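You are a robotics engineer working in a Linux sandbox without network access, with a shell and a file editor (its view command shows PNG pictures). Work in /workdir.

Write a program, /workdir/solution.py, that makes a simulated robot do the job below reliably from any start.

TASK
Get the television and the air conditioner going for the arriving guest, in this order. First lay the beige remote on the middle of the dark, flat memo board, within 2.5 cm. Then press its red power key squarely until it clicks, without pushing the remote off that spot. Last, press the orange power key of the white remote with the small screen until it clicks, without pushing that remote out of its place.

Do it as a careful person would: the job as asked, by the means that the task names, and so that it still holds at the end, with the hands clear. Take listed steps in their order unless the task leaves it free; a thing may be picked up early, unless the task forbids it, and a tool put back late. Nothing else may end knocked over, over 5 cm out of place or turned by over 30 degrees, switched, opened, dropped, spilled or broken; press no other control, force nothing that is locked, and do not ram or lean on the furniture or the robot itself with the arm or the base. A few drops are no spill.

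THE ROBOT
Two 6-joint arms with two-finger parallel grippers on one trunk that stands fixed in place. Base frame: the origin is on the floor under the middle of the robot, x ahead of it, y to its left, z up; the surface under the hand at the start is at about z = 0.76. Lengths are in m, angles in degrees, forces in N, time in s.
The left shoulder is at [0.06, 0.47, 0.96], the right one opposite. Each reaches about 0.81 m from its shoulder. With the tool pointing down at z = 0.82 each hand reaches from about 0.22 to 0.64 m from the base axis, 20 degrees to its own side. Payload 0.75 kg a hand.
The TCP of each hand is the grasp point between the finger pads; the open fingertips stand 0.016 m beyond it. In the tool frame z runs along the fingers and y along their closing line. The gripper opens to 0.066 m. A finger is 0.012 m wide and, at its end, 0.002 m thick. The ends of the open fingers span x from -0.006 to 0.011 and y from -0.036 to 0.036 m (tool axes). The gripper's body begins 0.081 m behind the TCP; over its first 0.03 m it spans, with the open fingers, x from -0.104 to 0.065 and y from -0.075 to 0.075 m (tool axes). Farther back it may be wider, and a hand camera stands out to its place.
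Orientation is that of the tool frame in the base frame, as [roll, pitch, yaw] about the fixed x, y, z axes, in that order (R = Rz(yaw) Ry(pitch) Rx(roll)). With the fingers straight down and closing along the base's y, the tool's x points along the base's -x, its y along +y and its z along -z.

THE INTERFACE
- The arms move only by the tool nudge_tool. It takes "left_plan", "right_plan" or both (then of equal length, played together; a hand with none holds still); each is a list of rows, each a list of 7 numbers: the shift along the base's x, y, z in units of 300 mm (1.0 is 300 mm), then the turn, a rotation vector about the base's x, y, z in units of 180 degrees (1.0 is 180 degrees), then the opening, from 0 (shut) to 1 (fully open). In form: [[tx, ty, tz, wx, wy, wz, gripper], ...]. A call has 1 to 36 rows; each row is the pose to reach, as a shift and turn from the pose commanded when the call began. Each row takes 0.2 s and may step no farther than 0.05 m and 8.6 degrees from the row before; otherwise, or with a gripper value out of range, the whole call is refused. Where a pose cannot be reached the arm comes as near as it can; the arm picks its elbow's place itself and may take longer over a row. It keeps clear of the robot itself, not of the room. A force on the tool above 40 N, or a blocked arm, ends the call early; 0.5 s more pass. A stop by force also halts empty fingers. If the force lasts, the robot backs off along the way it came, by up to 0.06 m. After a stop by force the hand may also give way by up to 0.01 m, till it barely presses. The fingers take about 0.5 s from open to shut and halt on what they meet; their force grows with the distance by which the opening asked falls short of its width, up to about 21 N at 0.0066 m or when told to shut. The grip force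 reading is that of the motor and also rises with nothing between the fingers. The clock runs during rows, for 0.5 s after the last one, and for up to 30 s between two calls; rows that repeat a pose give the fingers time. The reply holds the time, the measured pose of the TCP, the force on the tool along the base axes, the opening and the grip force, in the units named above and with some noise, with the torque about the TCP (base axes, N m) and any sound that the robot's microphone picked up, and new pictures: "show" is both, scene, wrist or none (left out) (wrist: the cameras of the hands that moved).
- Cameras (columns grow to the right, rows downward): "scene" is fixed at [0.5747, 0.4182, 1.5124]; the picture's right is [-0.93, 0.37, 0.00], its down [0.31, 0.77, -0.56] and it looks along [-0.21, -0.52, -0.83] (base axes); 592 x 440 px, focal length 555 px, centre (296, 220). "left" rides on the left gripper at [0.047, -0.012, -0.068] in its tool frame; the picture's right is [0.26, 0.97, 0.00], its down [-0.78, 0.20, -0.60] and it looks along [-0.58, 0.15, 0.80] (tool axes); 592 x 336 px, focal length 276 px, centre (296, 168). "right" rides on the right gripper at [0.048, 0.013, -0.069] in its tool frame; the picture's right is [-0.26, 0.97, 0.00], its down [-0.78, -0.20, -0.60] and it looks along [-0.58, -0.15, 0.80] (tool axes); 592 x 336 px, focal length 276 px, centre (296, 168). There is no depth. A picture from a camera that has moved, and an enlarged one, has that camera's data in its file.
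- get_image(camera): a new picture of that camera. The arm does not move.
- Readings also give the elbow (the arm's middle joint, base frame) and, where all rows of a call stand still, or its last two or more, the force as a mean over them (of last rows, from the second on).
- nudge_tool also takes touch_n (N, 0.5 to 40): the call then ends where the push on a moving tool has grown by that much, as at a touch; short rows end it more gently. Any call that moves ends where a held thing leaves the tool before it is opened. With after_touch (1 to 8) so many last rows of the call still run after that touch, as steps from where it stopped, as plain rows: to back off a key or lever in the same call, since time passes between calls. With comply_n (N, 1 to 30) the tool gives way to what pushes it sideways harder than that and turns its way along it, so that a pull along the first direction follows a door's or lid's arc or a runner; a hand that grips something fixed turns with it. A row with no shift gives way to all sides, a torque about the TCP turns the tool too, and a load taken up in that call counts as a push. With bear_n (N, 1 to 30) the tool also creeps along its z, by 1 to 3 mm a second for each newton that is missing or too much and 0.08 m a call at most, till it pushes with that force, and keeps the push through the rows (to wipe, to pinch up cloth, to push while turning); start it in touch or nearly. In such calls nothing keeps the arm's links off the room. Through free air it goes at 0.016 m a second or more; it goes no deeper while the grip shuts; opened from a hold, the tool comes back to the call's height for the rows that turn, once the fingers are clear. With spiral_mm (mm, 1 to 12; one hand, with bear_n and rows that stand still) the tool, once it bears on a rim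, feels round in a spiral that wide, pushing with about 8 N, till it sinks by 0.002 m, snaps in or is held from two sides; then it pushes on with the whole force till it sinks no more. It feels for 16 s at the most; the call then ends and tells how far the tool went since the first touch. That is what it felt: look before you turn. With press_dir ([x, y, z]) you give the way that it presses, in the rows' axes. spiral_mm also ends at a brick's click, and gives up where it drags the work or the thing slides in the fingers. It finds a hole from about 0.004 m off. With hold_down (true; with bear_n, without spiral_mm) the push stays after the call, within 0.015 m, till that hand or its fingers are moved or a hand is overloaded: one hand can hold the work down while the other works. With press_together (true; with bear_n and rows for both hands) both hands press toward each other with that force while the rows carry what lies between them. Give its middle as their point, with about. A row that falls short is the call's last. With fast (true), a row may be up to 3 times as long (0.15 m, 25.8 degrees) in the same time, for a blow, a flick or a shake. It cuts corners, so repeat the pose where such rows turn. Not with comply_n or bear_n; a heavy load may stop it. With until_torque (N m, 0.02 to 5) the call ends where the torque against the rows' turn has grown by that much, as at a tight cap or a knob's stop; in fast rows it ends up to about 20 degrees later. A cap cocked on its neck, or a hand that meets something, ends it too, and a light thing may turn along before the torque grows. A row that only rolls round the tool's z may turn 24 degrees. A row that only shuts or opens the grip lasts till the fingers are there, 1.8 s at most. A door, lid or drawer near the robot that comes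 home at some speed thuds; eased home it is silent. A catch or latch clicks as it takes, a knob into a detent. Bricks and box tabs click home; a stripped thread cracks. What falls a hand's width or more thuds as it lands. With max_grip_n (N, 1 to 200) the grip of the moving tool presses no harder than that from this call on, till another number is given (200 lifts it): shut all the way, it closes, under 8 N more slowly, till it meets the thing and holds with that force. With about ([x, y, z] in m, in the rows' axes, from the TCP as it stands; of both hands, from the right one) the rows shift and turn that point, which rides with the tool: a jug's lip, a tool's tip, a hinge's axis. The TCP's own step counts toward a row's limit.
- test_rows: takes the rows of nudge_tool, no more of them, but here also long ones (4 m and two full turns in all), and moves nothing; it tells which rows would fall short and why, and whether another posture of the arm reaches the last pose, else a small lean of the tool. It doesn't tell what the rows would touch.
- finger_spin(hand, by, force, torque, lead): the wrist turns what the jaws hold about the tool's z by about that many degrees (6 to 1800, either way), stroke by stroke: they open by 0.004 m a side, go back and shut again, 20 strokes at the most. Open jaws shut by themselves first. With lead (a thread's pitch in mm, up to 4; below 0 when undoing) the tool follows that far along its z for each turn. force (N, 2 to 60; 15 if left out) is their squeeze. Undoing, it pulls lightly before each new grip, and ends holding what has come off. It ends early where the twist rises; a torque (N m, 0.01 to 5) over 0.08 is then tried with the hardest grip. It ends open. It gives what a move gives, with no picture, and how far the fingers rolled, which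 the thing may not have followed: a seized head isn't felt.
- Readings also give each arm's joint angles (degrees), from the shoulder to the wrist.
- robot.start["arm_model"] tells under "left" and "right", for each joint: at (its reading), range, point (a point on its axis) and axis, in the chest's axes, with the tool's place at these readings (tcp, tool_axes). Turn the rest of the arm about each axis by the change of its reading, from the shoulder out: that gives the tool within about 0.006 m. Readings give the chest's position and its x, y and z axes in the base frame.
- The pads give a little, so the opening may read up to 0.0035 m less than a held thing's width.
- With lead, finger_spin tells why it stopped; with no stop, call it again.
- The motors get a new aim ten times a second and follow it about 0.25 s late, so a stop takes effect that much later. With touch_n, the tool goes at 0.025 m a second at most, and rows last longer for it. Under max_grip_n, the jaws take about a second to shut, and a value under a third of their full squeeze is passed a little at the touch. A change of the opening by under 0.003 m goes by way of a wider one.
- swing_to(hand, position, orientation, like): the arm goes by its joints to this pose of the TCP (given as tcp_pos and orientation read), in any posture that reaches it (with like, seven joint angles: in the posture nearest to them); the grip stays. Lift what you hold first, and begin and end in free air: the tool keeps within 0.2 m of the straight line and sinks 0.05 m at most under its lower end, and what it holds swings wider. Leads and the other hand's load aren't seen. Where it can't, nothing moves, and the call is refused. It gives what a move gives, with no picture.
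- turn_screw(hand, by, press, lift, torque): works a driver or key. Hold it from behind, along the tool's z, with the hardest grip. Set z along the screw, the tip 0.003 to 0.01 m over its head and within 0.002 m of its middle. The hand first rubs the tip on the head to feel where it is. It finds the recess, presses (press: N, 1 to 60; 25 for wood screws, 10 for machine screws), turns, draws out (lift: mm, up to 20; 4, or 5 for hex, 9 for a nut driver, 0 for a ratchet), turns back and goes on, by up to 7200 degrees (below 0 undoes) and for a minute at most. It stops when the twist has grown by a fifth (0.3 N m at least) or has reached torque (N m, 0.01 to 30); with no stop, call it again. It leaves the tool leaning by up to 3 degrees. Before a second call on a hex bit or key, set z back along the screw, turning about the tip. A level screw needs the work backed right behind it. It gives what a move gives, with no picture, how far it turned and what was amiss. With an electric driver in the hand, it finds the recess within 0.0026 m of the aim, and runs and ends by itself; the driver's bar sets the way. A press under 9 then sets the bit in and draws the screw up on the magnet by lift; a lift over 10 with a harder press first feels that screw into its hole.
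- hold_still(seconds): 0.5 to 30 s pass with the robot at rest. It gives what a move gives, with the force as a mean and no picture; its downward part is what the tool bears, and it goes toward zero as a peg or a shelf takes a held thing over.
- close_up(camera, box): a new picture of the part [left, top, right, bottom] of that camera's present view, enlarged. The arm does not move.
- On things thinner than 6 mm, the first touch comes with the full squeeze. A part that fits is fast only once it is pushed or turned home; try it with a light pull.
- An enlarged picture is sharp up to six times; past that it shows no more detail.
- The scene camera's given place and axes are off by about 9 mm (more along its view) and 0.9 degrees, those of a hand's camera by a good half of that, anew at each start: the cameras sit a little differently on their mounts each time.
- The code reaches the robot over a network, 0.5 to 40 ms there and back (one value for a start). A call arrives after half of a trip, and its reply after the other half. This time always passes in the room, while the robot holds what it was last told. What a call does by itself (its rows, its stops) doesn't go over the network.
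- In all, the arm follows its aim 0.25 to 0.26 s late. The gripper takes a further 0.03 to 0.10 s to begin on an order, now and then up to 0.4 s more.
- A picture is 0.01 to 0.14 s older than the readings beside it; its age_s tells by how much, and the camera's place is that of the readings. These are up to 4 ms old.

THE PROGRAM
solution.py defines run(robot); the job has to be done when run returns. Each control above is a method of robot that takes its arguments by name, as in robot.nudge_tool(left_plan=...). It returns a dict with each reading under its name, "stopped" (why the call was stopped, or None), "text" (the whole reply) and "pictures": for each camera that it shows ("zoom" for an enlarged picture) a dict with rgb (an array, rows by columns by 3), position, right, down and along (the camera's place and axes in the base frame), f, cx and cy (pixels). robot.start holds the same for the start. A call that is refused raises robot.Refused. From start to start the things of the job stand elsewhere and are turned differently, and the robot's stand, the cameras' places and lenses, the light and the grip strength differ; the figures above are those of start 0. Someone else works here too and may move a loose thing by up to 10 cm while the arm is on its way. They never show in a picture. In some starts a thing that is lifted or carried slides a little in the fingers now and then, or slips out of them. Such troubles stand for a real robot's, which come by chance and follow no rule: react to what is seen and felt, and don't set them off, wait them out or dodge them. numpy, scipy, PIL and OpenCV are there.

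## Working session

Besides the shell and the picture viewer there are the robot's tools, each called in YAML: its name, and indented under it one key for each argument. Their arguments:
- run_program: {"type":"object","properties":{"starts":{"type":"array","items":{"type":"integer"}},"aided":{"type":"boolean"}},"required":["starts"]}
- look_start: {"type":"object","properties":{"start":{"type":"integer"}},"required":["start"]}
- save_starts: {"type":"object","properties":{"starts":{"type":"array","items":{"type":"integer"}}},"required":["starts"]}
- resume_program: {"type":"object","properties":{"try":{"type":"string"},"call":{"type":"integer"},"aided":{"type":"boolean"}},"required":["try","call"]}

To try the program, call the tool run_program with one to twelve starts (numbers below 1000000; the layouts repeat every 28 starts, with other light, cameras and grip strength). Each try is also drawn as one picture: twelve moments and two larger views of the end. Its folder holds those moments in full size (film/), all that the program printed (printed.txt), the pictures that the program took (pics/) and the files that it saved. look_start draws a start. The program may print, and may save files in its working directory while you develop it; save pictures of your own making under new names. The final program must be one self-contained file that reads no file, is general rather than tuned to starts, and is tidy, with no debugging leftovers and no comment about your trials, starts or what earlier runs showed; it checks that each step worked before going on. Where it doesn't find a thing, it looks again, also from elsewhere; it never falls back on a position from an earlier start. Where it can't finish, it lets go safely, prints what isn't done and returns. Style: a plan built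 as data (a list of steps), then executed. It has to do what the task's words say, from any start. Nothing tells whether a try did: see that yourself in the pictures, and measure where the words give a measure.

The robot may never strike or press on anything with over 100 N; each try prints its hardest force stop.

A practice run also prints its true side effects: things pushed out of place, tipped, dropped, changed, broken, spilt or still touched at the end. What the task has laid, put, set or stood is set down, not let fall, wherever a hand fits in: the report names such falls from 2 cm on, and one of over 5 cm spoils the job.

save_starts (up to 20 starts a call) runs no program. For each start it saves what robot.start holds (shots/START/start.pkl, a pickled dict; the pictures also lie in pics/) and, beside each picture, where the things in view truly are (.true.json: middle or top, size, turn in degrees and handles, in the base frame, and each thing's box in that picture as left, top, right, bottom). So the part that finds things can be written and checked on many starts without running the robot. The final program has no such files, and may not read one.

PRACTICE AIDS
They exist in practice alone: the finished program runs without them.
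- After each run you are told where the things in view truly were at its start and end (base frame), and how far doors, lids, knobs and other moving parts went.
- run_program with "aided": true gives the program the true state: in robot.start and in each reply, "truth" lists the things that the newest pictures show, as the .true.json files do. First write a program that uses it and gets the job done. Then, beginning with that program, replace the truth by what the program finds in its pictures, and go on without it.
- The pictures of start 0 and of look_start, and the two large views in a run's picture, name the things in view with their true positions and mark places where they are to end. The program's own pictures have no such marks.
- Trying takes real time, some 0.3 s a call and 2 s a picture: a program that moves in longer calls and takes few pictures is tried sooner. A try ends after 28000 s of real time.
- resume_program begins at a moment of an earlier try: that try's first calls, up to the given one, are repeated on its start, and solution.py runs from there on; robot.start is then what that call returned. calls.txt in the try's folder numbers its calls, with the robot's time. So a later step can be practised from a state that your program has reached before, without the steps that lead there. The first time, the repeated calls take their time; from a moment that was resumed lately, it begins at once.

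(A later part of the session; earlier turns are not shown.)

```bash
cd /workdir && cat src/d_search.py src/e_arm.py
```

```text
# ---------------------------------------------------------------- searching a picture for things

def redness(rgb):
    return (rgb[..., 0] - rgb[..., 1]) / (rgb[..., 0] + rgb[..., 1] + 8)


def paleness(rgb):
    return np.log(rgb[..., 1] + 10) - 3 * np.clip(redness(rgb), 0.08, 0.4)


def slateness(rgb):
    return -3 * np.clip(redness(rgb), 0.02, 0.3) - np.clip((rgb[..., 1] - 120) / 80, 0, 0.5)


def hue(rgb):
    """0 for red, 1 for yellow; glare and shade leave it as it is."""
    return (rgb[..., 1] - rgb[..., 2]) / np.maximum(rgb[..., 0] - rgb[..., 2], 1)


def tanness(rgb):
    strong = np.clip(((rgb[..., 0] - rgb[..., 2]) / (rgb[..., 0] + rgb[..., 2] + 8) - 0.15) / 0.08, 0, 1)
    return strong * np.clip(2 - np.abs(hue(rgb) - 0.52) / 0.09, 0, 1)


def is_mahogany(rgb):
    return (rgb[..., 0] - rgb[..., 2] > 0.12 * rgb[..., 0] + 5) & (hue(rgb) < 0.4)


def likely_places(view, colour, size, z, middle, radius, count, yaws=np.arange(0, 180, 6) * DEG):
    """Level poses at which a box of this size stands out in colour from all that is around it."""
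    length, width, height = size
    cell = max(width / 40, 0.002)
    rim = 0.007 + height / 4
    axis = np.arange(-radius - length / 2 - rim, radius + length / 2 + rim, cell)
    cells = np.stack(np.meshgrid(axis, axis, [0.0]), -1)[:, :, 0]
    feature = colour(view.rgb)
    found = []
    for yaw in yaws:
        points = transform(flat_pose(*middle[:2], z, yaw), cells)
        foot, top = (view.pixels(points + share * height * UP) for share in (0.2, 0.9))
        known = np.float32(view.sample(foot, view.clear) * view.sample(top, view.clear))
        value = np.minimum(view.sample(foot, feature), view.sample(top, feature)) * known

        def mean(long, wide, least):
            window = (int(long / cell) | 1, int(wide / cell) | 1)
            share = cv2.blur(known, window)
            return np.where(share > least, cv2.blur(value, window) / np.maximum(share, 1e-3), np.nan)

        ends, flanks = mean(0.008, 0.8 * width, 0.2), mean(0.9 * length, 0.008, 0.2)
        around = [np.roll(strip, sign * round((span / 2 + rim) / cell), across)
                  for strip, span, across in ((ends, length, 1), (flanks, width, 0)) for sign in (1, -1)]
        known_sides = np.isfinite(around).sum(0)
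        usual = np.nansum(around, 0) / np.maximum(known_sides, 1)
        score = mean(0.95 * length, 0.9 * width, 0.25) - (np.fmax.reduce(around) + usual) / 2
        near = np.linalg.norm(points[..., :2] - middle[:2], axis=-1) < radius
        score = np.where(near & (known_sides >= 2) & np.isfinite(score), score, 0).astype(np.float32)
        peaks = (score == cv2.dilate(score, np.ones((9, 9)))) & (score > 0.1)
        found += [(s, *p[:2], yaw) for s, p in zip(score[peaks], points[peaks])]
    places = []
    for _, x, y, yaw in sorted(found, reverse=True):
        pose = flat_pose(x, y, z, yaw)
        if len(places) < count and all(gap_between(pose, other) > 0.8 * width for other in places):
            places.append(pose)
    return places



def best_fit(view, thing, guesses, doubt=0.008):
    """The pose near one of the guesses at which the thing is surely seen, or None."""
    fits = [fit_outlines([view], thing.parts, guess, [0.02, 0.02, 0.02, 0.06, 0.06, 0.1], doubt) for guess in guesses]
    fits = [fit for fit in fits if fit.seen.sum() >= 20 and fit.share() > 0.6 and fit.pose[2, 2] > 0.9
            and key_looks_right(view, thing, fit.pose)]
    return max(fits, key=Fit.merit).pose if fits else None


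def key_looks_right(view, thing, pose):
    """False if the power key's place is in view and shows no red or orange."""
    if thing.key is None:
        return True
    spots = transform(pose, np.add(thing.key, [(0, 0, 0), (0.002, 0, 0), (-0.002, 0, 0), (0, 0.002, 0), (0, -0.002, 0)]))
    return not view.shows(spots).all() or np.median(hue(view.colours(spots))) < 0.6


def enlarge(robot, camera, view, points):
    """A close-up of the part of the view that holds these points."""
    pixels, size = view.pixels(points), np.array(view.clear.shape[::-1])
    half = size * np.clip((np.ptp(pixels, axis=0) / size).max() * 0.65, 0.09, 0.5)
    middle = np.clip((pixels.min(0) + pixels.max(0)) / 2, half, size - half)
    box = np.r_[middle - half, middle + half].round().astype(int).tolist()
    closer = View(robot.close_up(camera=camera, box=box)["pictures"]["zoom"], view.pose)
    for solid in view.hidden:
        closer.hide(solid, 6)
    return closer


def find_thing(robot, camera, view, thing):
    """Search the whole desk for a thing and confirm it in a close-up; None if it isn't in view."""
    colour = slateness if thing is BOARD else paleness
    fits = [max((fit_outlines([view], thing.parts, place @ turn_about("z", flip), [0.02] * 5 + [0.1], 0.01)
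                 for flip in (0, np.pi)), key=Fit.share)
            for place in likely_places(view, colour, thing.size, DESK_Z, WORKSPACE, 0.36, 6)]
    for fit in sorted(fits, key=lambda fit: -fit.matched.sum() / (fit.seen.sum() + 10))[:3]:
        closer = enlarge(robot, camera, view, transform(fit.pose, thing.parts[0].points))
        pose = best_fit(closer, thing, [fit.pose, fit.pose @ turn_about("z", np.pi)], 0.005)
        if pose is not None:
            return pose
    return None


def put_on_level(view, thing, pose, z):
    """The level pose at height z that the camera sees in the same direction."""
    top = view.on_level(view.pixels(point_of(pose, thing.size[2] * UP)), z + thing.size[2])
    return flat_pose(top[0], top[1], z, yaw_of(pose))


def find_tray(view):
    painted = copy(view)
    painted.rgb = cv2.GaussianBlur(np.dstack([100 * tanness(view.rgb)] * 3), (0, 0), 0.7)
    places = [place for yaws in np.arange(0, 180, 7.5).reshape(4, -1)
              for place in likely_places(view, tanness, TRAY.size, DESK_Z, WORKSPACE, 0.7, 1, yaws * DEG)]
    fits = [fit_outlines([painted], TRAY.parts, place, [0.05, 0.05, 0.002, 0.005, 0.005, 0.2], 0.035)
            for place in places]
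    fit = max(fits, key=lambda fit: fit.matched.sum(), default=None)
    return levelled(fit.pose, DESK_Z) if fit and fit.share() > 0.5 else None


def find_wall(view):
    """The pose of the face of the desk's back wall (x points out of it), from its rear top edge."""
    x, yaw = grid(np.arange(0.15, 0.5, 0.002), np.arange(-8, 8.1, 0.5) * DEG)
    along = np.arange(-0.6, 0.6, 0.01)
    wood = cv2.GaussianBlur(np.float32(is_mahogany(view.rgb)), (0, 0), 1.0)
    score = 0
    for side in (1, -1):
        edge = np.c_[np.full_like(along, side * 0.004 - WALL_THICKNESS), along, np.full_like(along, WALL_HEIGHT)]
        pixels = view.pixels(transform(flat_pose(x, 0, DESK_Z, yaw), edge))
        score = score + side * np.where(view.sample(pixels, view.clear), view.sample(pixels, wood), np.nan)
    score = np.nansum(score, 1)
    best = score.argmax()
    return flat_pose(x[best], 0, DESK_Z, yaw[best]) if score[best] > 12 else None


def find_bottles(view):
    """Bottles show as a round white lid over a column that hides the desk."""
    column = np.array(grid((-0.015, 0.015), (-0.015, 0.015), np.arange(0.01, 0.13, 0.01))).T
    places = []
    for lid in likely_places(view, paleness, (0.028, 0.028, 0.015), DESK_Z + 0.163, WORKSPACE, 0.45, 14, [0.0]):
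        fit = fit_outlines([view], BOTTLE.parts[:1], levelled(lid, DESK_Z), [0.01, 0.01] + [0.001] * 4, 0.006)
        is_white = view.colours(transform(fit.pose, [BOTTLE.size[2] * UP])).min() > 150
        if is_white and fit.share() > 0.6 and np.mean(redness(view.colours(transform(fit.pose, column))) < 0.2) > 0.8:
            places.append(levelled(fit.pose, DESK_Z))
    return places


def find_wall_fittings(view, wall):
    """The stretches (from, to) along the wall in which something pale covers it."""
    along, up = np.meshgrid(np.arange(-0.6, 0.6, 0.004), np.arange(0.06, 0.11, 0.005))
    pixels = view.pixels(transform(wall, np.dstack([0 * up, along, up])))
    colours = view.sample(pixels)
    covered = (~is_mahogany(colours) & (colours[..., 1] > 60) & (view.sample(pixels, view.clear) > 0)).mean(0) > 0.5
    ends = along[0, np.flatnonzero(np.diff(np.r_[0, covered[:-1], 0]))].reshape(-1, 2)
    return [(start, end) for start, end in ends if end - start > 0.02]


def find_clutter(view, wall):
    """A map of the desk before the wall: how far each cell is from anything but bare wood."""
    out, along = np.meshgrid(np.arange(0, 0.6, MAP_CELL), np.arange(-0.5, 0.5, MAP_CELL), indexing="ij")
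    pixels = view.pixels(transform(wall, np.dstack([out, along, np.full_like(out, 0.008)])))
    covered = ~is_mahogany(view.sample(pixels)) & (view.sample(pixels, view.clear) > 0)
    covered &= view.sample(pixels)[..., 1] > 25
    covered = cv2.morphologyEx(np.uint8(covered), cv2.MORPH_OPEN, np.ones((5, 5)))
    return MAP_CELL * (cv2.distanceTransform(1 - covered, cv2.DIST_L2, 5) - 1)


# ---------------------------------------------------------------- the arms

class Arm:
    """One arm with its camera. Its poses are those of the tool, in the room as the scene camera sees it.

    Joints: swing of the waist, tilt of the upper arm, bend of the elbow, roll of the forearm,
    pitch of the wrist, spin of the hand.
    """
    LOW = np.array([-170, -80, 24, -95, 10, -174]) * DEG
    HIGH = np.array([170, 90, 170, 95, 126, 174]) * DEG
    PLAY = np.array([0.13, 1.3, 0.35, 0.17, 0.12, 0.17]) * DEG  # friction holds a joint this far off its aim
    USUAL_SAG = np.array([0, -0.95, 0, 0, 0.25, 0]) * DEG  # a joint's aim minus its angle, apart from the play
    PARKED = np.array([0, -32, 109, 0, 103, 0]) * DEG
    TILT = np.eye(6)[1]

    def __init__(self, robot, side):
        self.robot, self.side = robot, side
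        model = robot.start["arm_model"][side]
        corners = np.array([model["point"][1], model["point"][3], model["point"][5], model["tcp"]])
        self.shoulder = corners[0] + robot.start["chest position"]
        self.links = np.linalg.norm(np.diff(corners, axis=0), axis=1)
        self.shift, self.bias = np.zeros(3), np.eye(3)  # from the tool as read to the tool as seen
        self.clicks = 0
        self.take_in(robot.start)
        self.opening = OPEN
        self.aim, self.sag, self.way = self.joints + self.USUAL_SAG, self.USUAL_SAG, np.zeros(6)
        self.given_mount = np.linalg.inv(self.reading) @ camera_pose(robot.start["pictures"][side])
        self.mount = self.given_mount

    # Readings and kinematics

    def take_in(self, reply):
        turn = Rotation.from_euler("xyz", reply[self.side + "_orientation"], degrees=True).as_rotvec()
        self.reading = make_pose(reply[self.side + "_tcp_pos"], turn)
        self.width = reply[self.side + "_gripper_width"]
        self.clicks += "click" in str(reply.get("heard"))

    @property
    def pose(self):
        return shifted(turned(self.reading, self.bias), self.shift)

    @property
    def joints(self):
        return self.joints_for(self.pose)

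    def joints_for(self, poses):
        upper, fore, hand = self.links
        poses = turned(poses, self.bias.T)
        x, y, z = np.moveaxis(point_of(poses, (0, 0, -hand)) - self.shift - self.shoulder, -1, 0)
        bend = np.arccos(np.clip((x * x + y * y + z * z - upper ** 2 - fore ** 2) / (2 * upper * fore), -1, 1))
        tilt = np.arctan2(np.hypot(x, y), z) - np.arctan2(fore * np.sin(bend), upper + fore * np.cos(bend))
        swing = np.arctan2(y, x)
        wrist = turn_about("y", -tilt - bend) @ turn_about("z", -swing) @ poses
        return np.stack([swing, tilt, bend, np.arctan2(wrist[..., 1, 2], wrist[..., 0, 2]),
                         np.arccos(np.clip(wrist[..., 2, 2], -1, 1)),
                         np.arctan2(wrist[..., 2, 1], -wrist[..., 2, 0])], -1)

    def frames_at(self, joints):
        """The frame at the far end of each joint's link."""
        frames = [make_pose(self.shoulder + self.shift)]
        for axis, angle, link in zip("zyyzyz", np.moveaxis(joints, -1, 0), (0, *self.links[:2], 0, 0, self.links[2])):
            frames.append(frames[-1] @ turn_about(axis, angle) @ make_pose(link * UP))
        return frames[1:]

    def pose_at(self, joints):
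        return turned(self.frames_at(joints)[-1], self.bias)

    def leeway(self, poses):
        """How far the joints stay from the nearest end of their usable ranges."""
        joints = self.joints_for(poses)
        return np.minimum(joints - self.LOW, self.HIGH - joints).min(-1)

    def reach(self, poses):
        return np.linalg.norm(poses[..., :2, 3] - (self.shoulder + self.shift)[:2], axis=-1)

    def holds(self, width):
        return self.opening == 0 and abs(self.width - width) < 0.007

    # The camera

    def photograph(self):
        reply = self.robot.get_image(camera=self.side)
        self.clicks += "click" in str(reply.get("heard"))
        return reply["pictures"][self.side]

    def view(self):
        view = View(self.photograph(), self.pose @ self.mount)
        for side in (1, -1):
            view.hide(transform(self.pose, finger(self.width, side, WHOLE_FINGER)), 4)
        return view

    def calibrate(self):
        """Find where the camera sits from where it shows the open fingertips."""
        views = [View(picture, self.given_mount) for picture in (self.robot.start["pictures"][self.side], self.photograph())]
        fit = max((fit_outlines(views, fingertips(self.width), make_pose((x, y, 0)), [0.008] * 3 + [0.01] * 3, 0.005)
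                   for x, y in product(np.linspace(-0.012, 0.012, 5), repeat=2)), key=lambda fit: fit.matched.sum())
        if fit.share() < 0.6:
            raise Setback(f"the {self.side} camera doesn't show its fingers clearly")
        self.mount = np.linalg.inv(fit.pose) @ self.given_mount

    def anchor(self, seen, known):
        """Correct the readings so that a thing seen at one pose stands at its known pose."""
        tool = known @ np.linalg.inv(seen) @ self.pose
        self.bias = tool[:3, :3] @ self.reading[:3, :3].T
        self.shift = tool[:3, 3] - self.reading[:3, 3]

    # Moving

    def send(self, aims, pace=0.02):
        """Lead the motors' aim through these joint angles, pace metres to a row at most."""
        rows = [self.aim]
        for aim in aims:
            step = difference(self.pose_at(aim), self.pose_at(rows[-1]))
            count = max(np.linalg.norm(step[:3]) / pace, np.linalg.norm(step[3:]) / min(6 * pace, 7 * DEG),
                        np.abs(aim - rows[-1]).max() / (7 * DEG))
            rows += list(np.linspace(rows[-1], aim, int(count) + 2)[1:])
        rows = rows[1:] + [rows[-1]] * 2
        for first in range(0, len(rows), 24):
            batch = rows[first:first + 24]
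            start, *poses = self.frames_at(np.array([self.aim, *batch]))[-1]
            plan = [[*(difference(pose, start) / np.repeat([0.3, np.pi], 3)).tolist(), self.opening / OPEN]
                    for pose in poses]
            reply = self.robot.nudge_tool(**{self.side + "_plan": plan}, show="none")
            self.take_in(reply)
            self.aim = batch[-1]
            if reply["stopped"]:
                self.aim, self.way = self.joints + self.sag, np.zeros(6)
                raise Setback(f"the {self.side} arm was stopped: {reply['stopped']}")

    def follow(self, path, pace=0.02):
        """Move through these joint angles, leading each joint by its play and its sag."""
        aims, last = [], self.joints
        for joints in path:
            way = np.where(np.abs(joints - last) > 0.03 * DEG, np.sign(joints - last), self.way)
            if np.any(way[1:3] != self.way[1:3]):
                aims.append(last + self.sag + way * self.PLAY)
            aims.append(joints + self.sag + way * self.PLAY)
            self.way, last = way, joints
        self.send(aims, pace)
        self.learn_sag()

    def learn_sag(self):
        self.sag = self.aim - self.joints - self.way * self.PLAY

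    def glide(self, goal, pace=0.02):
        """Move the tool to goal along a straight line."""
        self.follow(self.joints_for(line(self.pose, goal)), pace)

    def travel(self, joints):
        """Rise above everything on the desk, cross over and come down at these joint angles."""
        path = np.linspace(self.joints, joints, 9)
        for _ in range(3):
            poses = self.pose_at(path)
            path = path - np.outer(np.maximum(TRAVEL_Z - poses[:, 2, 3], 0) / self.reach(poses), self.TILT)
        self.follow(path, 0.04)
        if path[-1, 1] < joints[1]:
            self.follow([joints], 0.025)

    def park(self):
        if np.abs(self.joints - self.PARKED).max() > 6 * DEG:
            self.travel(self.PARKED)

    def slopes(self, point):
        """How a point of the tool moves with each joint."""
        return (point_of(self.pose_at(self.joints + 1e-4 * np.eye(6)), point) - point_of(self.pose, point)) / 1e-4

    def steer(self, point, shift):
        """Shift a point of the tool a little, without the elbow and without turning the shoulder back.

        The play of these two would spoil the step.
        """
        slopes = self.slopes(point) * np.array([1, 1, 0, 1, 1, 0])[:, None]
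        step = slopes @ np.linalg.solve(slopes.T @ slopes + 0.001 * np.eye(3), shift)
        step[1] = max(step[1], 0)
        self.follow([self.joints + step], 0.008)

    def landing_error(self, point, goal):
        """By how much a point of the tool would miss goal if the shoulder alone brought it down."""
        down = self.slopes(point)[1]
        offset = goal - point_of(self.pose, point)
        return offset - down * offset[2] / down[2]

    def line_up(self, point, goal, height):
        """Come down to about this height, to a spot from which the shoulder alone takes a point to goal."""
        for _ in range(6):
            error, down = self.landing_error(point, goal), self.slopes(point)[1]
            spare = point_of(self.pose, point)[2] - goal[2] - height
            if spare < (0.002 if np.linalg.norm(error) < 0.0012 else -0.003):
                break
            self.steer(point, 0.9 * error - down / down[2] * np.clip(0.6 * spare, 0, 0.007))

    def bear_down(self, depth):
        """Lower the aim by the shoulder alone; the soft joints turn what the tool can't follow into a light push."""
        before = self.pose[2, 3]
        self.send([self.aim + self.TILT * depth / self.reach(self.pose)])
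        return before - self.pose[2, 3]

    def sink(self, depth):
        """Go down by the shoulder alone, until that is done or something bears the tool."""
        floor, lag = self.pose[2, 3] - depth, 0
        while self.pose[2, 3] > floor + 0.0015 and lag < 0.008:
            step = np.clip(0.6 * (self.pose[2, 3] - floor), 0.002, 0.004)
            lag += step - self.bear_down(step)

    def rise(self, height):
        """Go up by the shoulder alone, so that nothing drags or dips on the way."""
        self.way[1] = -1
        aim = self.joints + self.sag - self.PLAY - height / self.reach(self.pose)
        self.send([np.where(self.TILT, aim, self.aim)])
        self.learn_sag()

    def relax(self):
        self.way = np.zeros(6)
        self.send([self.joints + self.sag])

    def set_jaws(self, opening):
        if opening != self.opening:
            self.opening = opening
            self.send([self.aim] * 4)
```

```bash
cd /workdir && cat src/f_plan.py
```

```text
# ---------------------------------------------------------------- the room and the hand's bulk

@dataclass
class Block:
    """An upright obstacle with rounded corners; bottom and top are heights above the desk."""
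    name: str
    pose: np.ndarray
    length: float
    width: float
    top: float
    bottom: float = -1.0
    radius: float = 0.0

    def distance(self, points):
        local = (points[..., :2] - self.pose[:2, 3]) @ self.pose[:2, :2]
        beyond = np.abs(local) - (self.length / 2 - self.radius, self.width / 2 - self.radius)
        x, y, z = beyond[..., 0], beyond[..., 1], points[..., 2] - DESK_Z
        return corner_distance(corner_distance(x, y) - self.radius, np.maximum(z - self.top, self.bottom - z))


@dataclass
class Clutter(Block):
    """Low things of any shape, given as a map of level distances from them."""
    gaps: np.ndarray = None

    def distance(self, points):
        local = (points[..., :2] - self.pose[:2, 3]) @ self.pose[:2, :2] + (self.length / 2, self.width / 2)
        cells = np.clip(np.round(local / MAP_CELL).astype(int), 0, np.subtract(self.gaps.shape, 1))
        return corner_distance(self.gaps[cells[..., 0], cells[..., 1]], points[..., 2] - DESK_Z - self.top)


def corner_distance(a, b):
    return np.hypot(np.maximum(a, 0), np.maximum(b, 0)) + np.minimum(np.maximum(a, b), 0)


@dataclass
class Room:
    """What the last survey showed. Blocks are somewhat larger than the things that they stand for."""
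    places: dict = field(default_factory=dict)
    blocks: list = field(default_factory=list)
    failures: list = field(default_factory=list)  # tool poses that have led to a setback

    def add_thing(self, thing, pose):
        self.places[thing] = pose
        length, width, height = thing.size
        self.blocks.append(Block(thing.name, pose, length + 0.004, width + 0.004, pose[2, 3] - DESK_Z + height))

    def add_tray(self, pose):
        self.blocks.append(Block("tray", pose, 0.42, 0.28, 0.01))
        for sign in (1, -1):
            self.blocks.append(Block("tray", pose @ make_pose((0, sign * 0.135, 0)), 0.423, 0.02, 0.05))
            self.blocks += [Block("tray", pose @ make_pose((sign * 0.2015, 0, 0)), 0.02, width, top)
                            for width, top in ((0.29, 0.05), (0.235, 0.056), (0.185, 0.062))]

    def add_wall(self, pose, fittings):
        self.blocks.append(Block("wall", pose @ make_pose((-0.04, 0, 0)), 0.1, 2.0, WALL_HEIGHT + 0.008))
        for start, end in fittings:
            middle = pose @ make_pose((0, (start + end) / 2, 0))
            self.blocks += [Block("wall", middle, 0.04, end - start + 0.01, WALL_HEIGHT + 0.008, 0.03),
                            Block("wall", middle, 0.09, max(end - start - 0.025, 0.03), 0.112, 0.042)]

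    def add_bottle(self, pose):
        self.blocks += [Block("bottle", pose, 2 * radius, 2 * radius, top, radius=radius)
                        for radius, top in ((0.038, 0.15), (0.026, 0.188))]

    def add_clutter(self, wall, gaps):
        length, width = np.multiply(gaps.shape, MAP_CELL)
        self.blocks.append(Clutter("clutter", wall @ make_pose((length / 2, 0, 0)), length, width, 0.035, gaps=gaps))

    def without(self, name):
        return Room(self.places, [block for block in self.blocks if block.name != name], self.failures)

    def clearance(self, poses, points, ignore=()):
        """For each pose, how far the points that ride with it stay from all obstacles, up to AMPLE."""
        points = transform(poses, points)
        x, y, z = np.moveaxis(points, -1, 0).astype(np.float32, order="C")
        distance = np.full(x.shape, AMPLE)
        for block in self.blocks:
            if block.name not in ignore:
                reach = np.abs(block.pose[:2, :2]) @ (block.length / 2, block.width / 2) + AMPLE
                near = ((z < DESK_Z + block.top + AMPLE) & (np.abs(x - block.pose[0, 3]) < reach[0])
                        & (np.abs(y - block.pose[1, 3]) < reach[1]))
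                distance[near] = np.minimum(distance[near], block.distance(points[near]))
        return distance.min(-1)


def hand_bulk(opening):
    """Points on the outside of the gripper, in the tool's frame."""
    rise = np.arange(0, 0.087, 0.007)
    rear = np.interp(rise, (0, 0.04, 0.06), (-0.003, -0.018, -0.026))
    front = np.interp(rise, (0, 0.025, 0.06), (0.008, 0.013, 0.029))
    outer = opening / 2 + np.minimum(0.002 + 0.43 * rise, 0.026)
    points = [(x, y, h) for xs in (rear, front) for x, y, h in zip(xs, outer, rise)]
    points += [(x, opening / 2, h) for xs in (rear, front) for x, h in zip(xs[:9:2], rise[:9:2])]  # pads
    points += [(x, y, 0.087) for x in (-0.023, 0.023) for y in (0.05, 0.076)]  # rail
    points += [(x, 0.076, 0.12) for x in (-0.023, 0.023)]
    points += [(x, 0.02, h) for x, h in ((0.045, 0.082), (0.065, 0.082), (0.065, 0.11))]  # camera
    points += [(x, 0.029, h) for x, h in ((-0.065, 0.1), (-0.104, 0.1), (-0.104, 0.135))]  # housing
    points += [(x, 0.045, h) for x in (-0.04, 0.04) for h in (0.15, 0.19, 0.24)]  # wrist
    return np.array([(x, side * y, 0.016 - h) for x, y, h in points for side in (1, -1)])


def forearm_bulk():
    """Points on the underside of the forearm, in its frame at the wrist."""
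    return np.array([(0.03, y, z) for y in (-0.03, 0, 0.03) for z in np.linspace(-0.3, 0, 11)])


def footprint(thing):
    length, width, _ = thing.size
    return np.array([(x, y, 0) for x in np.linspace(-length / 2, length / 2, 9) for y in (-width / 2, width / 2)])


# ---------------------------------------------------------------- choosing grasps, places and ways

def above(poses, height):
    """Poses on the way to these: straight up at first, then back along the fingers."""
    back = -poses[..., :3, 2] / np.maximum(-poses[..., 2:3, 2], 0.7) * [1, 1, 0]
    return shifted(poses, height * UP + max(height - 0.03, 0) * back)


def tightness(clearance):
    return np.where(clearance > 0, 900 * np.maximum(0.012 - clearance, 0), np.inf)


def cost_of_reaching(arm, room, poses, opening, ignore):
    """Infinite where the arm can't come down to a pose; higher where it passes close to something."""
    cost = np.full(poses.shape[:-2], np.inf)
    usable = arm.leeway(poses) > 11 * DEG
    poses = poses[usable]
    if len(poses):
        clearance = room.clearance(arm.frames_at(arm.joints_for(poses))[2], forearm_bulk())
        for height in (0, 0.03, STANDOFF):
            raised = above(poses, height)
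            near = room.clearance(raised, hand_bulk(opening), ignore)
            clearance = np.minimum(clearance, np.where(arm.leeway(raised) > 5 * DEG, near, -1))
        cost[usable] = tightness(clearance)
        for failure in room.failures:
            is_alike = np.linalg.norm(poses[:, :3, :3] - failure[:3, :3], axis=(1, 2)) < 0.4
            cost[usable] += 5 * (is_alike & (gap_between(poses, failure) < 0.02))
    return cost


def pressing_corner(pose):
    """The lowest spot of the shut fingertips, in the tool's frame."""
    return np.array([0.0065 if pose[2, 0] < 0 else -0.0014, np.clip(-0.008 * pose[2, 1], -0.0015, 0.0015), 0.016])


def pointing_options(rolls):
    """Tool poses with the lowest spot of the shut fingertips at the origin, and their lean and roll in degrees."""
    lean, roll, yaw = grid([-25, -17, -10, *range(10, 45, 4)], rolls, range(0, 360, 15))
    turns = turn_about("z", yaw * DEG) @ turn_about("x", roll * DEG) @ turn_about("y", np.pi - lean * DEG)
    return shifted(turns, [-point_of(turn, pressing_corner(turn)) for turn in turns]), lean, roll


def choose_presses(arms, room, thing, places, rolls=(0,)):
    """For each place of the thing: the cost, arm and tool pose of the most upright press on its key."""
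    options, lean, roll = pointing_options(rolls)
    poses = shifted(options, point_of(places, thing.key)[:, None])
    slant = np.hypot(lean, roll)
    awkward = 0.3 * slant + 2 * np.maximum(slant - 18, 0) + 6 * (lean < 0) + 0.3 * np.abs(roll)
    costs = np.array([cost_of_reaching(arm, room, poses, 0, (thing.name, BOARD.name, "clutter")) + awkward
                      + 1.5 * np.abs(arm.joints_for(poses)[..., 5]) for arm in arms])
    choices = []
    for number in range(len(places)):
        side, turn = np.unravel_index(costs[:, number].argmin(), costs[:, number].shape)
        choices.append((costs[side, number, turn], arms[side], poses[number, turn]))
    return choices


def grasp_options():
    """Tool poses in the beige remote's frame that straddle it, and how awkward each one is."""
    along, lean, roll, flip = grid(np.linspace(-0.04, 0.04, 9), range(-20, 36, 5), (-12, -6, 0, 6, 12), (0, 180))
    turns = turn_about("z", flip * DEG) @ turn_about("x", roll * DEG) @ turn_about("y", np.pi - lean * DEG)
    tips = transform(turns, [(x, y, 0.016) for x in (-0.0024, 0.0075) for y in (-STRADDLE / 2, STRADDLE / 2)])
    floor = 0.004 - 0.00017 * np.abs(roll)
    shift = np.c_[along - tips[..., 0].mean(1), -tips[..., 1].mean(1), floor - tips[..., 2].min(1)]
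    return shifted(turns, shift), 4000 * along ** 2 + 0.005 * lean ** 2 + 0.7 * np.abs(roll) + 3 * (lean < 0)


def touched_at(place):
    """The names of the things that are no obstacles to the fingers when the beige remote lies here."""
    return (TV.name, BOARD.name) if place[2, 3] > DESK_Z else (TV.name,)


def grasp_costs(arm, room, places, grasps):
    return cost_of_reaching(arm, room, places[:, None] @ grasps, STRADDLE, touched_at(places[0]))


def widest_opening(room, place, tool):
    """How far the fingers may open around the beige remote at this place."""
    poses = np.array([tool, above(tool, 0.03)])
    return max([STRADDLE] + [opening for opening in (0.05, 0.055, 0.06)
                             if room.clearance(poses, hand_bulk(opening), touched_at(place)).min() > 0.008])


def resting_places(room):
    """Free spots on the desk where the beige remote can be put down to take it anew."""
    x, y, yaw = grid(np.arange(0.36, 0.62, 0.02), np.arange(-0.3, 0.3, 0.02), range(0, 360, 20))
    places = flat_pose(x, y, DESK_Z, yaw * DEG)
    clearance = room.clearance(places, footprint(TV), [TV.name])
    return places[clearance > 0.008], 0.5 * tightness(clearance[clearance > 0.008] - 0.006)


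def final_places(arms, room):
    """Poses of the beige remote on the middle of the board, and how hard its key is to press in each."""
    board = room.places[BOARD]
    turned = flat_pose(0, 0, BOARD.size[2], np.arange(0, 360, 10) * DEG)
    overhang = np.abs(point_of(turned, TV.key)[:, 1]) - BOARD.size[1] / 2
    places = board @ turned
    cost = np.array([cost for cost, _, _ in choose_presses(arms, room, TV, places)])
    cost += tightness(room.clearance(places, footprint(TV), (TV.name, BOARD.name)))
    return places, cost + 60 * (overhang + 0.045) + 1200 * np.maximum(overhang + 0.005, 0)


def carrying_way(arm, room, grasp, start, goal):
    """The cost and joint angles of the best low way for the held beige remote."""
    share = np.linspace(0, 1, 25)
    bow = np.sin(np.pi * share)[:, None]
    short_turn = wrapped(yaw_of(goal) - yaw_of(start))
    ways, costs = [], []
    for turn, (begin, end), lift, aside in product(
            (short_turn, short_turn - 2 * np.pi * np.sign(short_turn)), ((0, 1), (0, 0.6), (0.4, 1)),
            (0, 0.022, 0.05), product((-0.04, 0, 0.04), repeat=2)):
        position = np.linspace(start[:3, 3], goal[:3, 3], len(share)) + bow * [*aside, 0]
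        yaw = yaw_of(start) + turn * np.clip((share - begin) / (end - begin), 0, 1)
        ways.append(flat_pose(position[:, 0], position[:, 1], DESK_Z + CARRY_HEIGHT + lift, yaw))
        costs.append(50 * np.hypot(*aside) + 9000 * lift ** 2 + 200 * lift + (end - begin < 1) + 2 * abs(turn))
    ways, costs = np.array(ways), np.array(costs)
    joints = arm.joints_for(ways @ grasp)
    usable = (arm.leeway(ways @ grasp).min(1) > 6 * DEG) & (np.abs(np.diff(joints, axis=1)).max((1, 2)) < 1)
    if not usable.any():
        return np.inf, None
    ways, ignore = ways[usable], (TV.name, BOARD.name)
    clearance = np.minimum(room.clearance(ways @ grasp, hand_bulk(TV.size[1]), ignore),
                           room.clearance(ways, footprint(TV), ignore) - 0.005 * bow[:, 0])
    passes_over = room.clearance(ways, footprint(TV) - CARRY_HEIGHT * UP, ignore) < 0
    costs = costs[usable] + (2 * tightness(clearance) + 40 * passes_over).mean(1)
    return costs.min(), ways[costs.argmin()]


@dataclass
class Carry:
    cost: float
    arm: Arm
    grasp: np.ndarray
    goal: np.ndarray
    is_last: bool
    way: np.ndarray = None


def choose_carry(arms, room):
    """The next move of the beige remote: onto the board, or first to a spot from which that goes better."""
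    start = room.places[TV]
    grasps, awkward = grasp_options()
    finals, final_cost = final_places(arms, room)
    rests, rest_cost = resting_places(room)
    onward = np.full(len(rests), np.inf)
    carries, picks = [], {}
    for arm in arms:
        picks[arm] = awkward + grasp_costs(arm, room, start[None], grasps)[0]
        laying = final_cost[:, None] + grasp_costs(arm, room, finals, grasps)
        carries += [Carry(cost, arm, grasps[number], finals[place], True)
                    for cost, place, number in cheapest(laying + picks[arm], 25)]
        numbers = np.argsort(laying.min(0) + awkward)[:40]
        if len(rests):
            onward = np.minimum(onward, (grasp_costs(arm, room, rests, grasps[numbers]) + (laying.min(0) + awkward)[numbers]).min(1))
    useful = np.isfinite(onward)
    for arm in arms if useful.any() else ():
        numbers = np.argsort(picks[arm])[:60]
        costs = grasp_costs(arm, room, rests[useful], grasps[numbers]) + picks[arm][numbers]
        costs += (REGRASP_COST + onward + rest_cost + 20 * gap_between(rests, start))[useful, None]
        carries += [Carry(cost, arm, grasps[numbers[number]], rests[useful][place], False)
                    for cost, place, number in cheapest(costs, 25)]
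    best = Carry(np.inf, None, None, None, False)
    for carry in sorted(carries, key=lambda carry: carry.cost):
        if carry.cost < best.cost - 3:
            cost, carry.way = carrying_way(carry.arm, room, carry.grasp, start, carry.goal)
            carry.cost += cost
            best = min(best, carry, key=lambda carry: carry.cost)
    return best if best.arm else None


def cheapest(costs, count):
    """The rows with the lowest finite costs, each as (cost, row, its best column)."""
    lowest = costs.min(1)
    return [(lowest[row], row, costs[row].argmin()) for row in np.argsort(lowest)[:count] if np.isfinite(lowest[row])]


def choose_push(arms, room):
    """The cost, arm, tool pose and stroke of a push that makes room beside the beige remote.

    The back of one open finger pushes, while the other one stands beyond what the remote lies against.
    """
    start = room.places[TV]
    grasps, awkward = grasp_options()
    lean, roll, flip = grid(range(-20, 41, 5), (0, 4, 8), (0, 180))
    pushes = [(np.inf, None, None, None)]
    for side, along, length in product((1, -1), np.linspace(-0.06, 0.06, 13), (0.015, 0.02, 0.025)):
        slide = side * length / (1 + (along / 0.04) ** 2)
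        pushed = (start @ flat_pose(0, slide, 0, slide * along / 0.04 ** 2))[None]
        after = min((grasp_costs(arm, room, pushed, grasps) + awkward).min() for arm in arms)
        after += tightness(room.clearance(pushed, footprint(TV), touched_at(start))[0] + 0.005)
        turns = turn_about("x", -side * roll * DEG) @ turn_about("z", flip * DEG) @ turn_about("y", np.pi - lean * DEG)
        tips = point_of(turns, FINGER_END) + side * np.sign(turns[:, 1, 1:2]) * turns[:, :3, 1] * OPEN / 2
        poses = start @ shifted(turns, (along, -side * (TV.size[1] / 2 + 0.0055), 0.009) - tips)
        stroke = side * length * start[:3, 1]
        for arm in arms:
            costs = after + 0.1 * np.abs(lean) + 0.3 * roll + sum(
                cost_of_reaching(arm, room, ends, OPEN, touched_at(start)) for ends in (poses, shifted(poses, stroke)))
            pushes.append((costs.min(), arm, poses[costs.argmin()], stroke))
    return min(pushes, key=lambda push: push[0])
```

```bash
cd /workdir && cat src/g_job.py; cat dev/tail.py dev/mk.sh
```

```text
# ---------------------------------------------------------------- the job

class Job:
    def __init__(self, robot):
        self.robot = robot
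        self.arms = [Arm(robot, side) for side in ("right", "left")]
        self.room = Room()
        self.scene_pose = None
        self.in_scene = []
        self.landmark = None  # the thing by which the hands were aligned, and where it lay
        self.target = None  # the tool pose that the present attempt heads for
        self.clicked = set()

    # Looking

    def survey(self):
        """Take the hands out of the way and find where everything is now."""
        self.clear_hands()
        view = View(self.robot.get_image(camera="scene")["pictures"]["scene"], self.scene_pose)
        if self.scene_pose is None:
            self.scene_pose = view.pose = self.true_to_height(view)
        room, seen = Room(failures=self.room.failures), {}
        tray = find_tray(view)
        if tray is not None:
            room.add_tray(tray)
            view.hide(transform(tray, TRAY.parts[0].points))
        for thing in (TV, AC, BOARD):
            seen[thing] = self.locate(view, thing)
            view.hide(transform(seen[thing][1], thing.parts[0].points))
        for thing in (BOARD, AC, TV):
            viewer, pose = seen[thing]
            on_board = thing is not BOARD and lies_over(pose, room.places[BOARD], BOARD)
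            room.add_thing(thing, put_on_level(viewer, thing, pose, DESK_Z + on_board * BOARD.size[2]))
        for bottle in find_bottles(view):
            room.add_bottle(bottle)
            view.hide(transform(bottle, np.vstack([part.points for part in BOTTLE.parts])))
        wall = find_wall(view)
        if wall is None:
            raise Setback("the desk's back wall isn't in view")
        room.add_wall(wall, find_wall_fittings(view, wall))
        room.add_clutter(wall, find_clutter(view, wall))
        self.in_scene = [thing for thing in (BOARD, AC, TV) if seen[thing][0] is view]
        self.room = room

    def true_to_height(self, view):
        """The scene camera's pose, raised or lowered until a thing of known size lies on the desk."""
        for thing in (BOARD, TV, AC):
            pose = find_thing(self.robot, "scene", view, thing)
            if pose is not None:
                return shifted(view.pose, (DESK_Z - pose[2, 3]) * UP)
        return view.pose

    def locate(self, view, thing):
        """A view that shows the thing, and its pose. What the scene camera misses, the hands look for."""
        pose = find_thing(self.robot, "scene", view, thing)
        for arm, aside in product(self.arms, (0, 0.2, -0.2)):
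            if pose is None:
                arm.travel(lookout(arm, WORKSPACE + (0, aside, 0)))
                view = arm.view()
                pose = find_thing(self.robot, arm.side, view, thing)
            if aside < 0:
                arm.park()
        if pose is None:
            raise Setback(f"the {thing.name} is nowhere to be seen")
        return view, pose

    def is_aligned(self):
        return self.landmark is not None and gap_between(self.room.places[self.landmark[0]], self.landmark[1]) < 0.008

    def align(self):
        """Let each hand look at a thing that the scene camera sees too, so that all three agree."""
        thing = (self.in_scene + [BOARD])[0]
        known = self.room.places[thing]
        for arm in self.arms:
            arm.set_jaws(OPEN)
            arm.travel(lookout(arm, known[:3, 3]))
            arm.calibrate()
            seen = find_thing(self.robot, arm.side, arm.view(), thing)
            if seen is not None and thing is BOARD and seen[:3, 0] @ known[:3, 0] < 0:
                seen = seen @ turn_about("z", np.pi)
            if seen is None or not agree(seen, known, 0.08, 0.04):
                raise Setback(f"the {arm.side} hand doesn't find the {thing.name}")
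            arm.anchor(seen, known)
            arm.park()
        self.landmark = thing, known

    def look_at(self, arm, thing, doubt=0.0, view=None):
        """Correct the arm's readings by where its camera sees the thing; False if that isn't in its place."""
        known = self.room.places[thing]
        guesses = [shifted(known, (x, y, 0)) for x, y in product({-doubt, 0, doubt}, repeat=2)]
        seen = best_fit(view or arm.view(), thing, guesses)
        if seen is None or not agree(seen, known, 0.012 + doubt, 0.013):
            return False
        arm.anchor(seen, known)
        return True

    def require_sight(self, arm, thing, doubt=0.0):
        if not self.look_at(arm, thing, doubt):
            self.landmark = None
            raise Setback(f"the {thing.name} isn't where it was")

    # Moving about

    def approach(self, arm, thing, goal, opening):
        """Bring the tool to just above goal, with an eye on the thing."""
        self.target = goal
        arm.set_jaws(opening)
        arm.travel(arm.joints_for(above(goal, STANDOFF)))
        doubt = 0.0 if self.look_at(arm, thing, 0.012) else 0.012
        for height in (0.05, 0.028):
            arm.glide(above(goal, height))
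            self.require_sight(arm, thing, doubt)
            doubt = 0.0

    def take_aim(self, arm, thing, point, goal, height):
        """Hover at this height, sure by a last look that the shoulder alone brings a point of the tool to goal."""
        for spare in (0.006, 0.002, 0, 0):
            arm.line_up(point, goal, height + spare)
            self.require_sight(arm, thing)
            if np.linalg.norm(arm.landing_error(point, goal)) < 0.0015:
                return
        if np.linalg.norm(arm.landing_error(point, goal)) > 0.0025:
            raise Setback(f"the {arm.side} hand doesn't settle over the {thing.name}")

    def reach_beside(self, arm, tool, opening):
        """Bring the open fingers down at the sides of the beige remote."""
        spot = point_of(tool, FINGER_END)
        self.approach(arm, TV, tool, opening)
        self.take_aim(arm, TV, FINGER_END, spot + 0.005 * UP, 0.013)
        arm.sink(point_of(arm.pose, FINGER_END)[2] - spot[2])
        if point_of(arm.pose, FINGER_END)[2] > spot[2] + 0.005:
            raise Setback("the fingers don't get down beside the beige remote")

    def clear_hands(self):
        for arm in self.arms:
            if arm.pose[2, 3] < DESK_Z + STANDOFF:
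                low = arm.pose
                arm.rise(0.025)
                arm.glide(above(low, STANDOFF))
            arm.park()

    # The beige remote's way to the board

    def is_laid(self):
        gap = gap_between(self.room.places[TV], self.room.places[BOARD])
        if TV in self.clicked:
            return gap < 0.02
        return gap < 0.013 and np.isfinite(self.best_press(TV)[0])

    def move_remote(self):
        """Carry the beige remote to the board, or do what has to come first to that end."""
        for room in (self.room, self.room.without("clutter")):
            carry = choose_carry(self.arms, room)
            if carry:
                return self.carry_remote(carry, room)
        cost, arm, tool, stroke = choose_push(self.arms, room)
        if not np.isfinite(cost):
            raise GiveUp("neither hand can get at the beige remote")
        self.push_remote(arm, tool, stroke)

    def push_remote(self, arm, tool, stroke):
        self.reach_beside(arm, tool, OPEN)
        for share in (0.2, 0.4, 0.6, 0.8, 1, 0.85):
            goal = point_of(tool, FINGER_END) + share * stroke
            arm.steer(FINGER_END, goal - point_of(arm.pose, FINGER_END))

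    def carry_remote(self, carry, room):
        arm, start, goal = carry.arm, room.places[TV], carry.goal
        self.reach_beside(arm, start @ carry.grasp, widest_opening(room, start, start @ carry.grasp))
        way = carry.way @ carry.grasp
        try:
            arm.set_jaws(0)
            held = self.check_hold(arm, np.linalg.inv(arm.pose) @ start)[0]
            arm.rise(0.015)
            arm.glide(way[0], 0.01)
            held = self.check_hold(arm, held)[0]
            arm.follow(arm.joints_for(way), 0.012)
            held, view = self.check_hold(arm, held)
            if carry.is_last and not self.board_is_below(arm, view):
                arm.follow(arm.joints_for(way[::-1]), 0.012)
                goal = start
            self.set_down(arm, held, goal, goal @ carry.grasp)
        except Setback:
            self.put_down_here(arm)
            raise
        finally:
            arm.set_jaws(widest_opening(room, goal, arm.pose))

    def check_hold(self, arm, held):
        """Where the beige remote sits in the hand now, and the view past it."""
        if not arm.holds(TV.size[1]):
            raise Setback("the beige remote isn't between the fingers")
        view = arm.view()
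        guesses = [arm.pose @ held @ make_pose((slide, 0, 0)) for slide in (0, -0.01, 0.01)]
        seen = best_fit(view, TV, guesses)
        if seen is None:
            raise Setback("the beige remote doesn't sit in the hand as it should")
        view.hide(transform(seen, TV.parts[0].points), 5)
        return np.linalg.inv(arm.pose) @ seen, view

    def board_is_below(self, arm, view):
        """False if the board's outline should be in this view but isn't."""
        in_view = len(outline(view, self.room.places[BOARD], BOARD.parts[0])[0]) >= 25
        return self.look_at(arm, BOARD, 0.01, view) or not in_view

    def set_down(self, arm, held, place, planned):
        """Lower the held remote until it rests at this place."""
        level = above(place @ np.linalg.inv(held), 0.011)
        if arm.leeway(level) < 0 or np.linalg.norm(difference(level, planned)[3:]) > 12 * DEG:
            level = shifted(planned, place[:3, 3] + 0.011 * UP - point_of(planned, held[:3, 3]))
        arm.glide(level, 0.008)
        arm.line_up(held[:3, 3], place[:3, 3], 0.008)
        self.put_down_here(arm)

    def put_down_here(self, arm):
        """Sink until what the hand holds takes its weight, and stop pushing."""
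        if arm.holds(TV.size[1]):
            arm.follow([arm.joints + 0.1 * DEG * arm.TILT])
            arm.sink(0.1)
            arm.relax()
        else:
            arm.rise(0.015)

    # The keys

    def best_press(self, thing):
        return choose_presses(self.arms, self.room, thing, self.room.places[thing][None], range(-20, 21, 10))[0]

    def has_clicked(self, thing):
        return thing in self.clicked

    def press_key(self, thing):
        """Set a corner of the shut fingertips on the power key and push, ever harder, until it clicks."""
        cost, arm, tool = self.best_press(thing)
        if not np.isfinite(cost):
            raise GiveUp(f"neither hand can reach the power key of the {thing.name}")
        corner, key = pressing_corner(tool), point_of(self.room.places[thing], thing.key)
        self.approach(arm, thing, tool, 0)
        clicks = arm.clicks
        try:
            self.take_aim(arm, thing, corner, key, 0.01)
            for _ in range(20):
                if arm.clicks > clicks:
                    break
                if np.linalg.norm(arm.landing_error(corner, key)) > 0.0035:
                    raise Setback(f"the fingertip is off the power key of the {thing.name}")
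                arm.bear_down(0.0025)
        finally:
            arm.rise(0.025)
            if arm.clicks > clicks:
                self.clicked.add(thing)
        if thing not in self.clicked:
            raise Setback(f"the power key of the {thing.name} didn't click")


def agree(seen, known, level_limit, height_limit):
    change = difference(seen, known)
    return (np.hypot(*change[:2]) < level_limit and abs(change[2]) < height_limit
            and np.linalg.norm(change[3:]) < 14 * DEG)


def lies_over(pose, place, thing):
    return np.all(np.abs(point_of(np.linalg.inv(place), pose[:3, 3])[:2]) < np.divide(thing.size[:2], 2))


def lookout(arm, point):
    """Joint angles at which the hand's camera looks at this point from above everything."""
    base = arm.shoulder + arm.shift
    x, y, _ = point - base
    out = make_pose((np.clip(np.hypot(x, y) - 0.15, 0.25, 0.51), 0, 0)) @ turn_about("y", np.pi)
    return arm.joints_for(flat_pose(base[0], base[1], TRAVEL_Z, np.arctan2(y, x)) @ out)


@dataclass
class Step:
    aim: str
    is_done: callable
    attempt: callable


PLAN = [
    Step("align the hands with the scene camera", Job.is_aligned, Job.align),
    Step("lay the beige remote on the middle of the memo board", Job.is_laid, Job.move_remote),
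    Step("press the red power key of the beige remote",
         partial(Job.has_clicked, thing=TV), partial(Job.press_key, thing=TV)),
    Step("press the orange power key of the white remote",
         partial(Job.has_clicked, thing=AC), partial(Job.press_key, thing=AC)),
]


def run(robot):
    """After every attempt, look afresh and go on with the first step that isn't done."""
    job, left = Job(robot), PLAN
    for _ in range(MAX_ATTEMPTS):
        try:
            job.survey()
            left = [step for step in PLAN if not step.is_done(job)]
            if not left:
                print("Done: the beige remote lies on the memo board and both power keys have clicked.")
                return
            print("Next:", left[0].aim)
            job.target = None
            left[0].attempt(job)
        except (Setback, robot.Refused) as trouble:
            print("Setback:", trouble)
            if job.target is not None:
                job.room.failures.append(job.target)
        except GiveUp as reason:
            print("Giving up:", reason)
            break
    job.clear_hands()
    print("Not done:", "; ".join(step.aim for step in left))


# ==== development harness ====
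import pickle as _pk, time as _tm, traceback as _tb
_MM = np.array([1e3] * 3 + [57.3] * 3)
np.set_printoptions(precision=1, suppress=True, linewidth=200)
_L = []
MAX_ATTEMPTS = 12
_real_print = print
def _log(*a): _L.append('[%d %.0f] ' % (len(_R.LOG) - 1, _R.clock) + ' '.join(str(x) for x in a))
def print(*a):
    _log('>>', *a)
    if not str(a[0]).startswith('Next'): _real_print(*a)
class _Rec:
    def __init__(s, robot):
        s._r = robot; s.start = robot.start; s.Refused = robot.Refused; s.LOG = [('start', {}, dict(robot.start))]; s.clock = 0
        s.truth = {t['name']: t for t in robot.start.get('truth', [])}
    def __getattr__(s, n):
        def f(**k):
            r = getattr(s._r, n)(**k); s.LOG.append((n, k, dict(r))); s.truth.update({t['name']: t for t in r.get('truth', [])})
            s.clock = r.get('clock', s.clock)
            if r.get('heard') or r.get('stopped'): _log('   HEARD/STOP', r.get('heard'), r.get('stopped'))
            return r
        return f
_EV = []
def _wrap(owner, name, after):
    old = owner[name] if isinstance(owner, dict) else getattr(owner, name)
    def new(*a, **k):
        t = _tm.process_time(); r = old(*a, **k); after(r, _tm.process_time() - t, *a, **k); return r
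    if isinstance(owner, dict): owner[name] = new
    else: setattr(owner, name, new)
def _F(a): return np.array(next(r for n, k, r in _R.LOG[::-1] if a.side + '_wrist_force' in r)[a.side + '_wrist_force'])
_wrap(Arm, 'anchor', lambda r, t, a, s, k: _log('  anchor', a.side, difference(s, k) * _MM, 'shift', a.shift * 1e3, 'bias', Rotation.from_matrix(a.bias).as_rotvec() * 57.3))
_wrap(Arm, 'glide', lambda r, t, a, g, *x: _log('  glide err', difference(a.pose, g) * _MM, 'F', _F(a)))
_wrap(Arm, 'travel', lambda r, t, a, q: _log('  travel', a.side, 'err', difference(a.pose, a.pose_at(q)) * _MM, 'F', _F(a)))
_wrap(Arm, 'line_up', lambda r, t, a, p, g, h: _log('  lineup', a.landing_error(p, g) * 1e3, 'h %.1f of %.0f' % ((point_of(a.pose, p) - g)[2] * 1e3, h * 1e3)))
_wrap(Arm, 'steer', lambda r, t, a, p, g: _log('    steer', g * 1e3, point_of(a.pose, p) * 1e3))
_wrap(Arm, 'bear_down', lambda r, t, a, d: _log('  bear %.1f' % (r * 1e3), a.pose[:3, 3] * 1e3, 'F', _F(a)))
_wrap(Arm, 'rise', lambda r, t, a, d: _log('  rise', a.pose[:3, 3] * 1e3))
_wrap(Arm, 'set_jaws', lambda r, t, a, o: _log('  jaws', a.side, o, a.width))
_wrap(Job, 'check_hold', lambda r, t, j, a, h: _log('  hold', difference(r[0], h) * _MM, a.width))
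_wrap(Job, 'look_at', lambda r, t, j, a, th, *x: r or _log('  NOT SEEN', th.name))
_bf = best_fit
def best_fit(view, thing, guesses, doubt=0.008):
    global fit_outlines
    fo = fit_outlines; got = []
    def spy(*a): got.append(fo(*a)); return got[-1]
    fit_outlines = spy
    try: r = _bf(view, thing, guesses, doubt)
    finally: fit_outlines = fo
    f = next((f for f in got if f.pose is r), None) or max(got, key=lambda f: f.matched.sum())
    _log('    fit', thing.name, 'OK' if r is not None else 'NO', '%.2f/%d' % (f.share(), f.seen.sum()))
    _EV.append(dict(call=len(_R.LOG) - 1, thing=thing.name, pose=view.pose, hidden=list(view.hidden), guesses=guesses, doubt=doubt, fit=f.pose, ok=r is not None))
    return r
def _survey(r, t, j):
    o = ''
    for th, n, d in ((TV, 'TV remote', -90), (BOARD, 'memo board', 90), (AC, 'air conditioner remote', 90)):
        p = j.room.places[th]; o += ' %s %s %.0f' % (th.name[:5], p[:3, 3] * 1e3, yaw_of(p) / DEG)
        if n in _R.truth: o += ' (err %s)' % ((p[:2, 3] - _R.truth[n]['centre'][:2]) * 1e3)
    _log('SURVEY %.0fs' % t, o, 'gap %.1f' % (1e3 * gap_between(j.room.places[TV], j.room.places[BOARD])), [b.name[0] for b in j.room.blocks].count('b') - 1)
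    _EV.append(dict(call=len(_R.LOG) - 1, room=[dict(vars(b)) for b in j.room.blocks], scene=j.scene_pose))
_wrap(Job, 'survey', _survey)
def _carry(c, t, *a):
    if c is None: return _log('CARRY none')
    g = c.grasp
    _log('CARRY %.0fs %s cost %.0f along %.0f lean %.0f roll %.0f -> %s yaw %.0f lift %.0f last %s' % (t, c.arm.side, c.cost, point_of(g, FINGER_END)[0] * 1e3, np.degrees(np.arccos(-g[2, 2])), np.degrees(np.arcsin(g[2, 1])), c.goal[:2, 3] * 1e3, yaw_of(c.goal) / DEG, (c.way[0, 2, 3] - .76) * 1e3, c.is_last))
_wrap(globals(), 'choose_carry', _carry)
_wrap(globals(), 'choose_push', lambda r, t, *a: _log('PUSH', r[0], r[1] and r[1].side, r[3] is not None and r[3] * 1e3))
_wrap(Job, 'approach', lambda r, t, j, a, th, g, o: _log(' approached', a.side, th.name, 'slant %.0f' % np.degrees(np.arccos(-g[2, 2])), 'joints', a.joints / DEG))
_run = run
def run(robot):
    global _R
    _R = _Rec(robot)
    try: _run(_R)
    except Exception: _log(_tb.format_exc()); raise
    finally:
        open('log.txt', 'w').write('\n'.join(_L) + '\n'); _pk.dump((_R.LOG, _EV), open('log.pkl', 'wb'))
#!/bin/sh
cd /workdir
if [ "$1" = final ]; then cat src/*.py > solution.py; else cat src/*.py dev/tail.py > solution.py; fi
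python3 -c "import solution" && wc -l solution.py; rm -rf __pycache__
```

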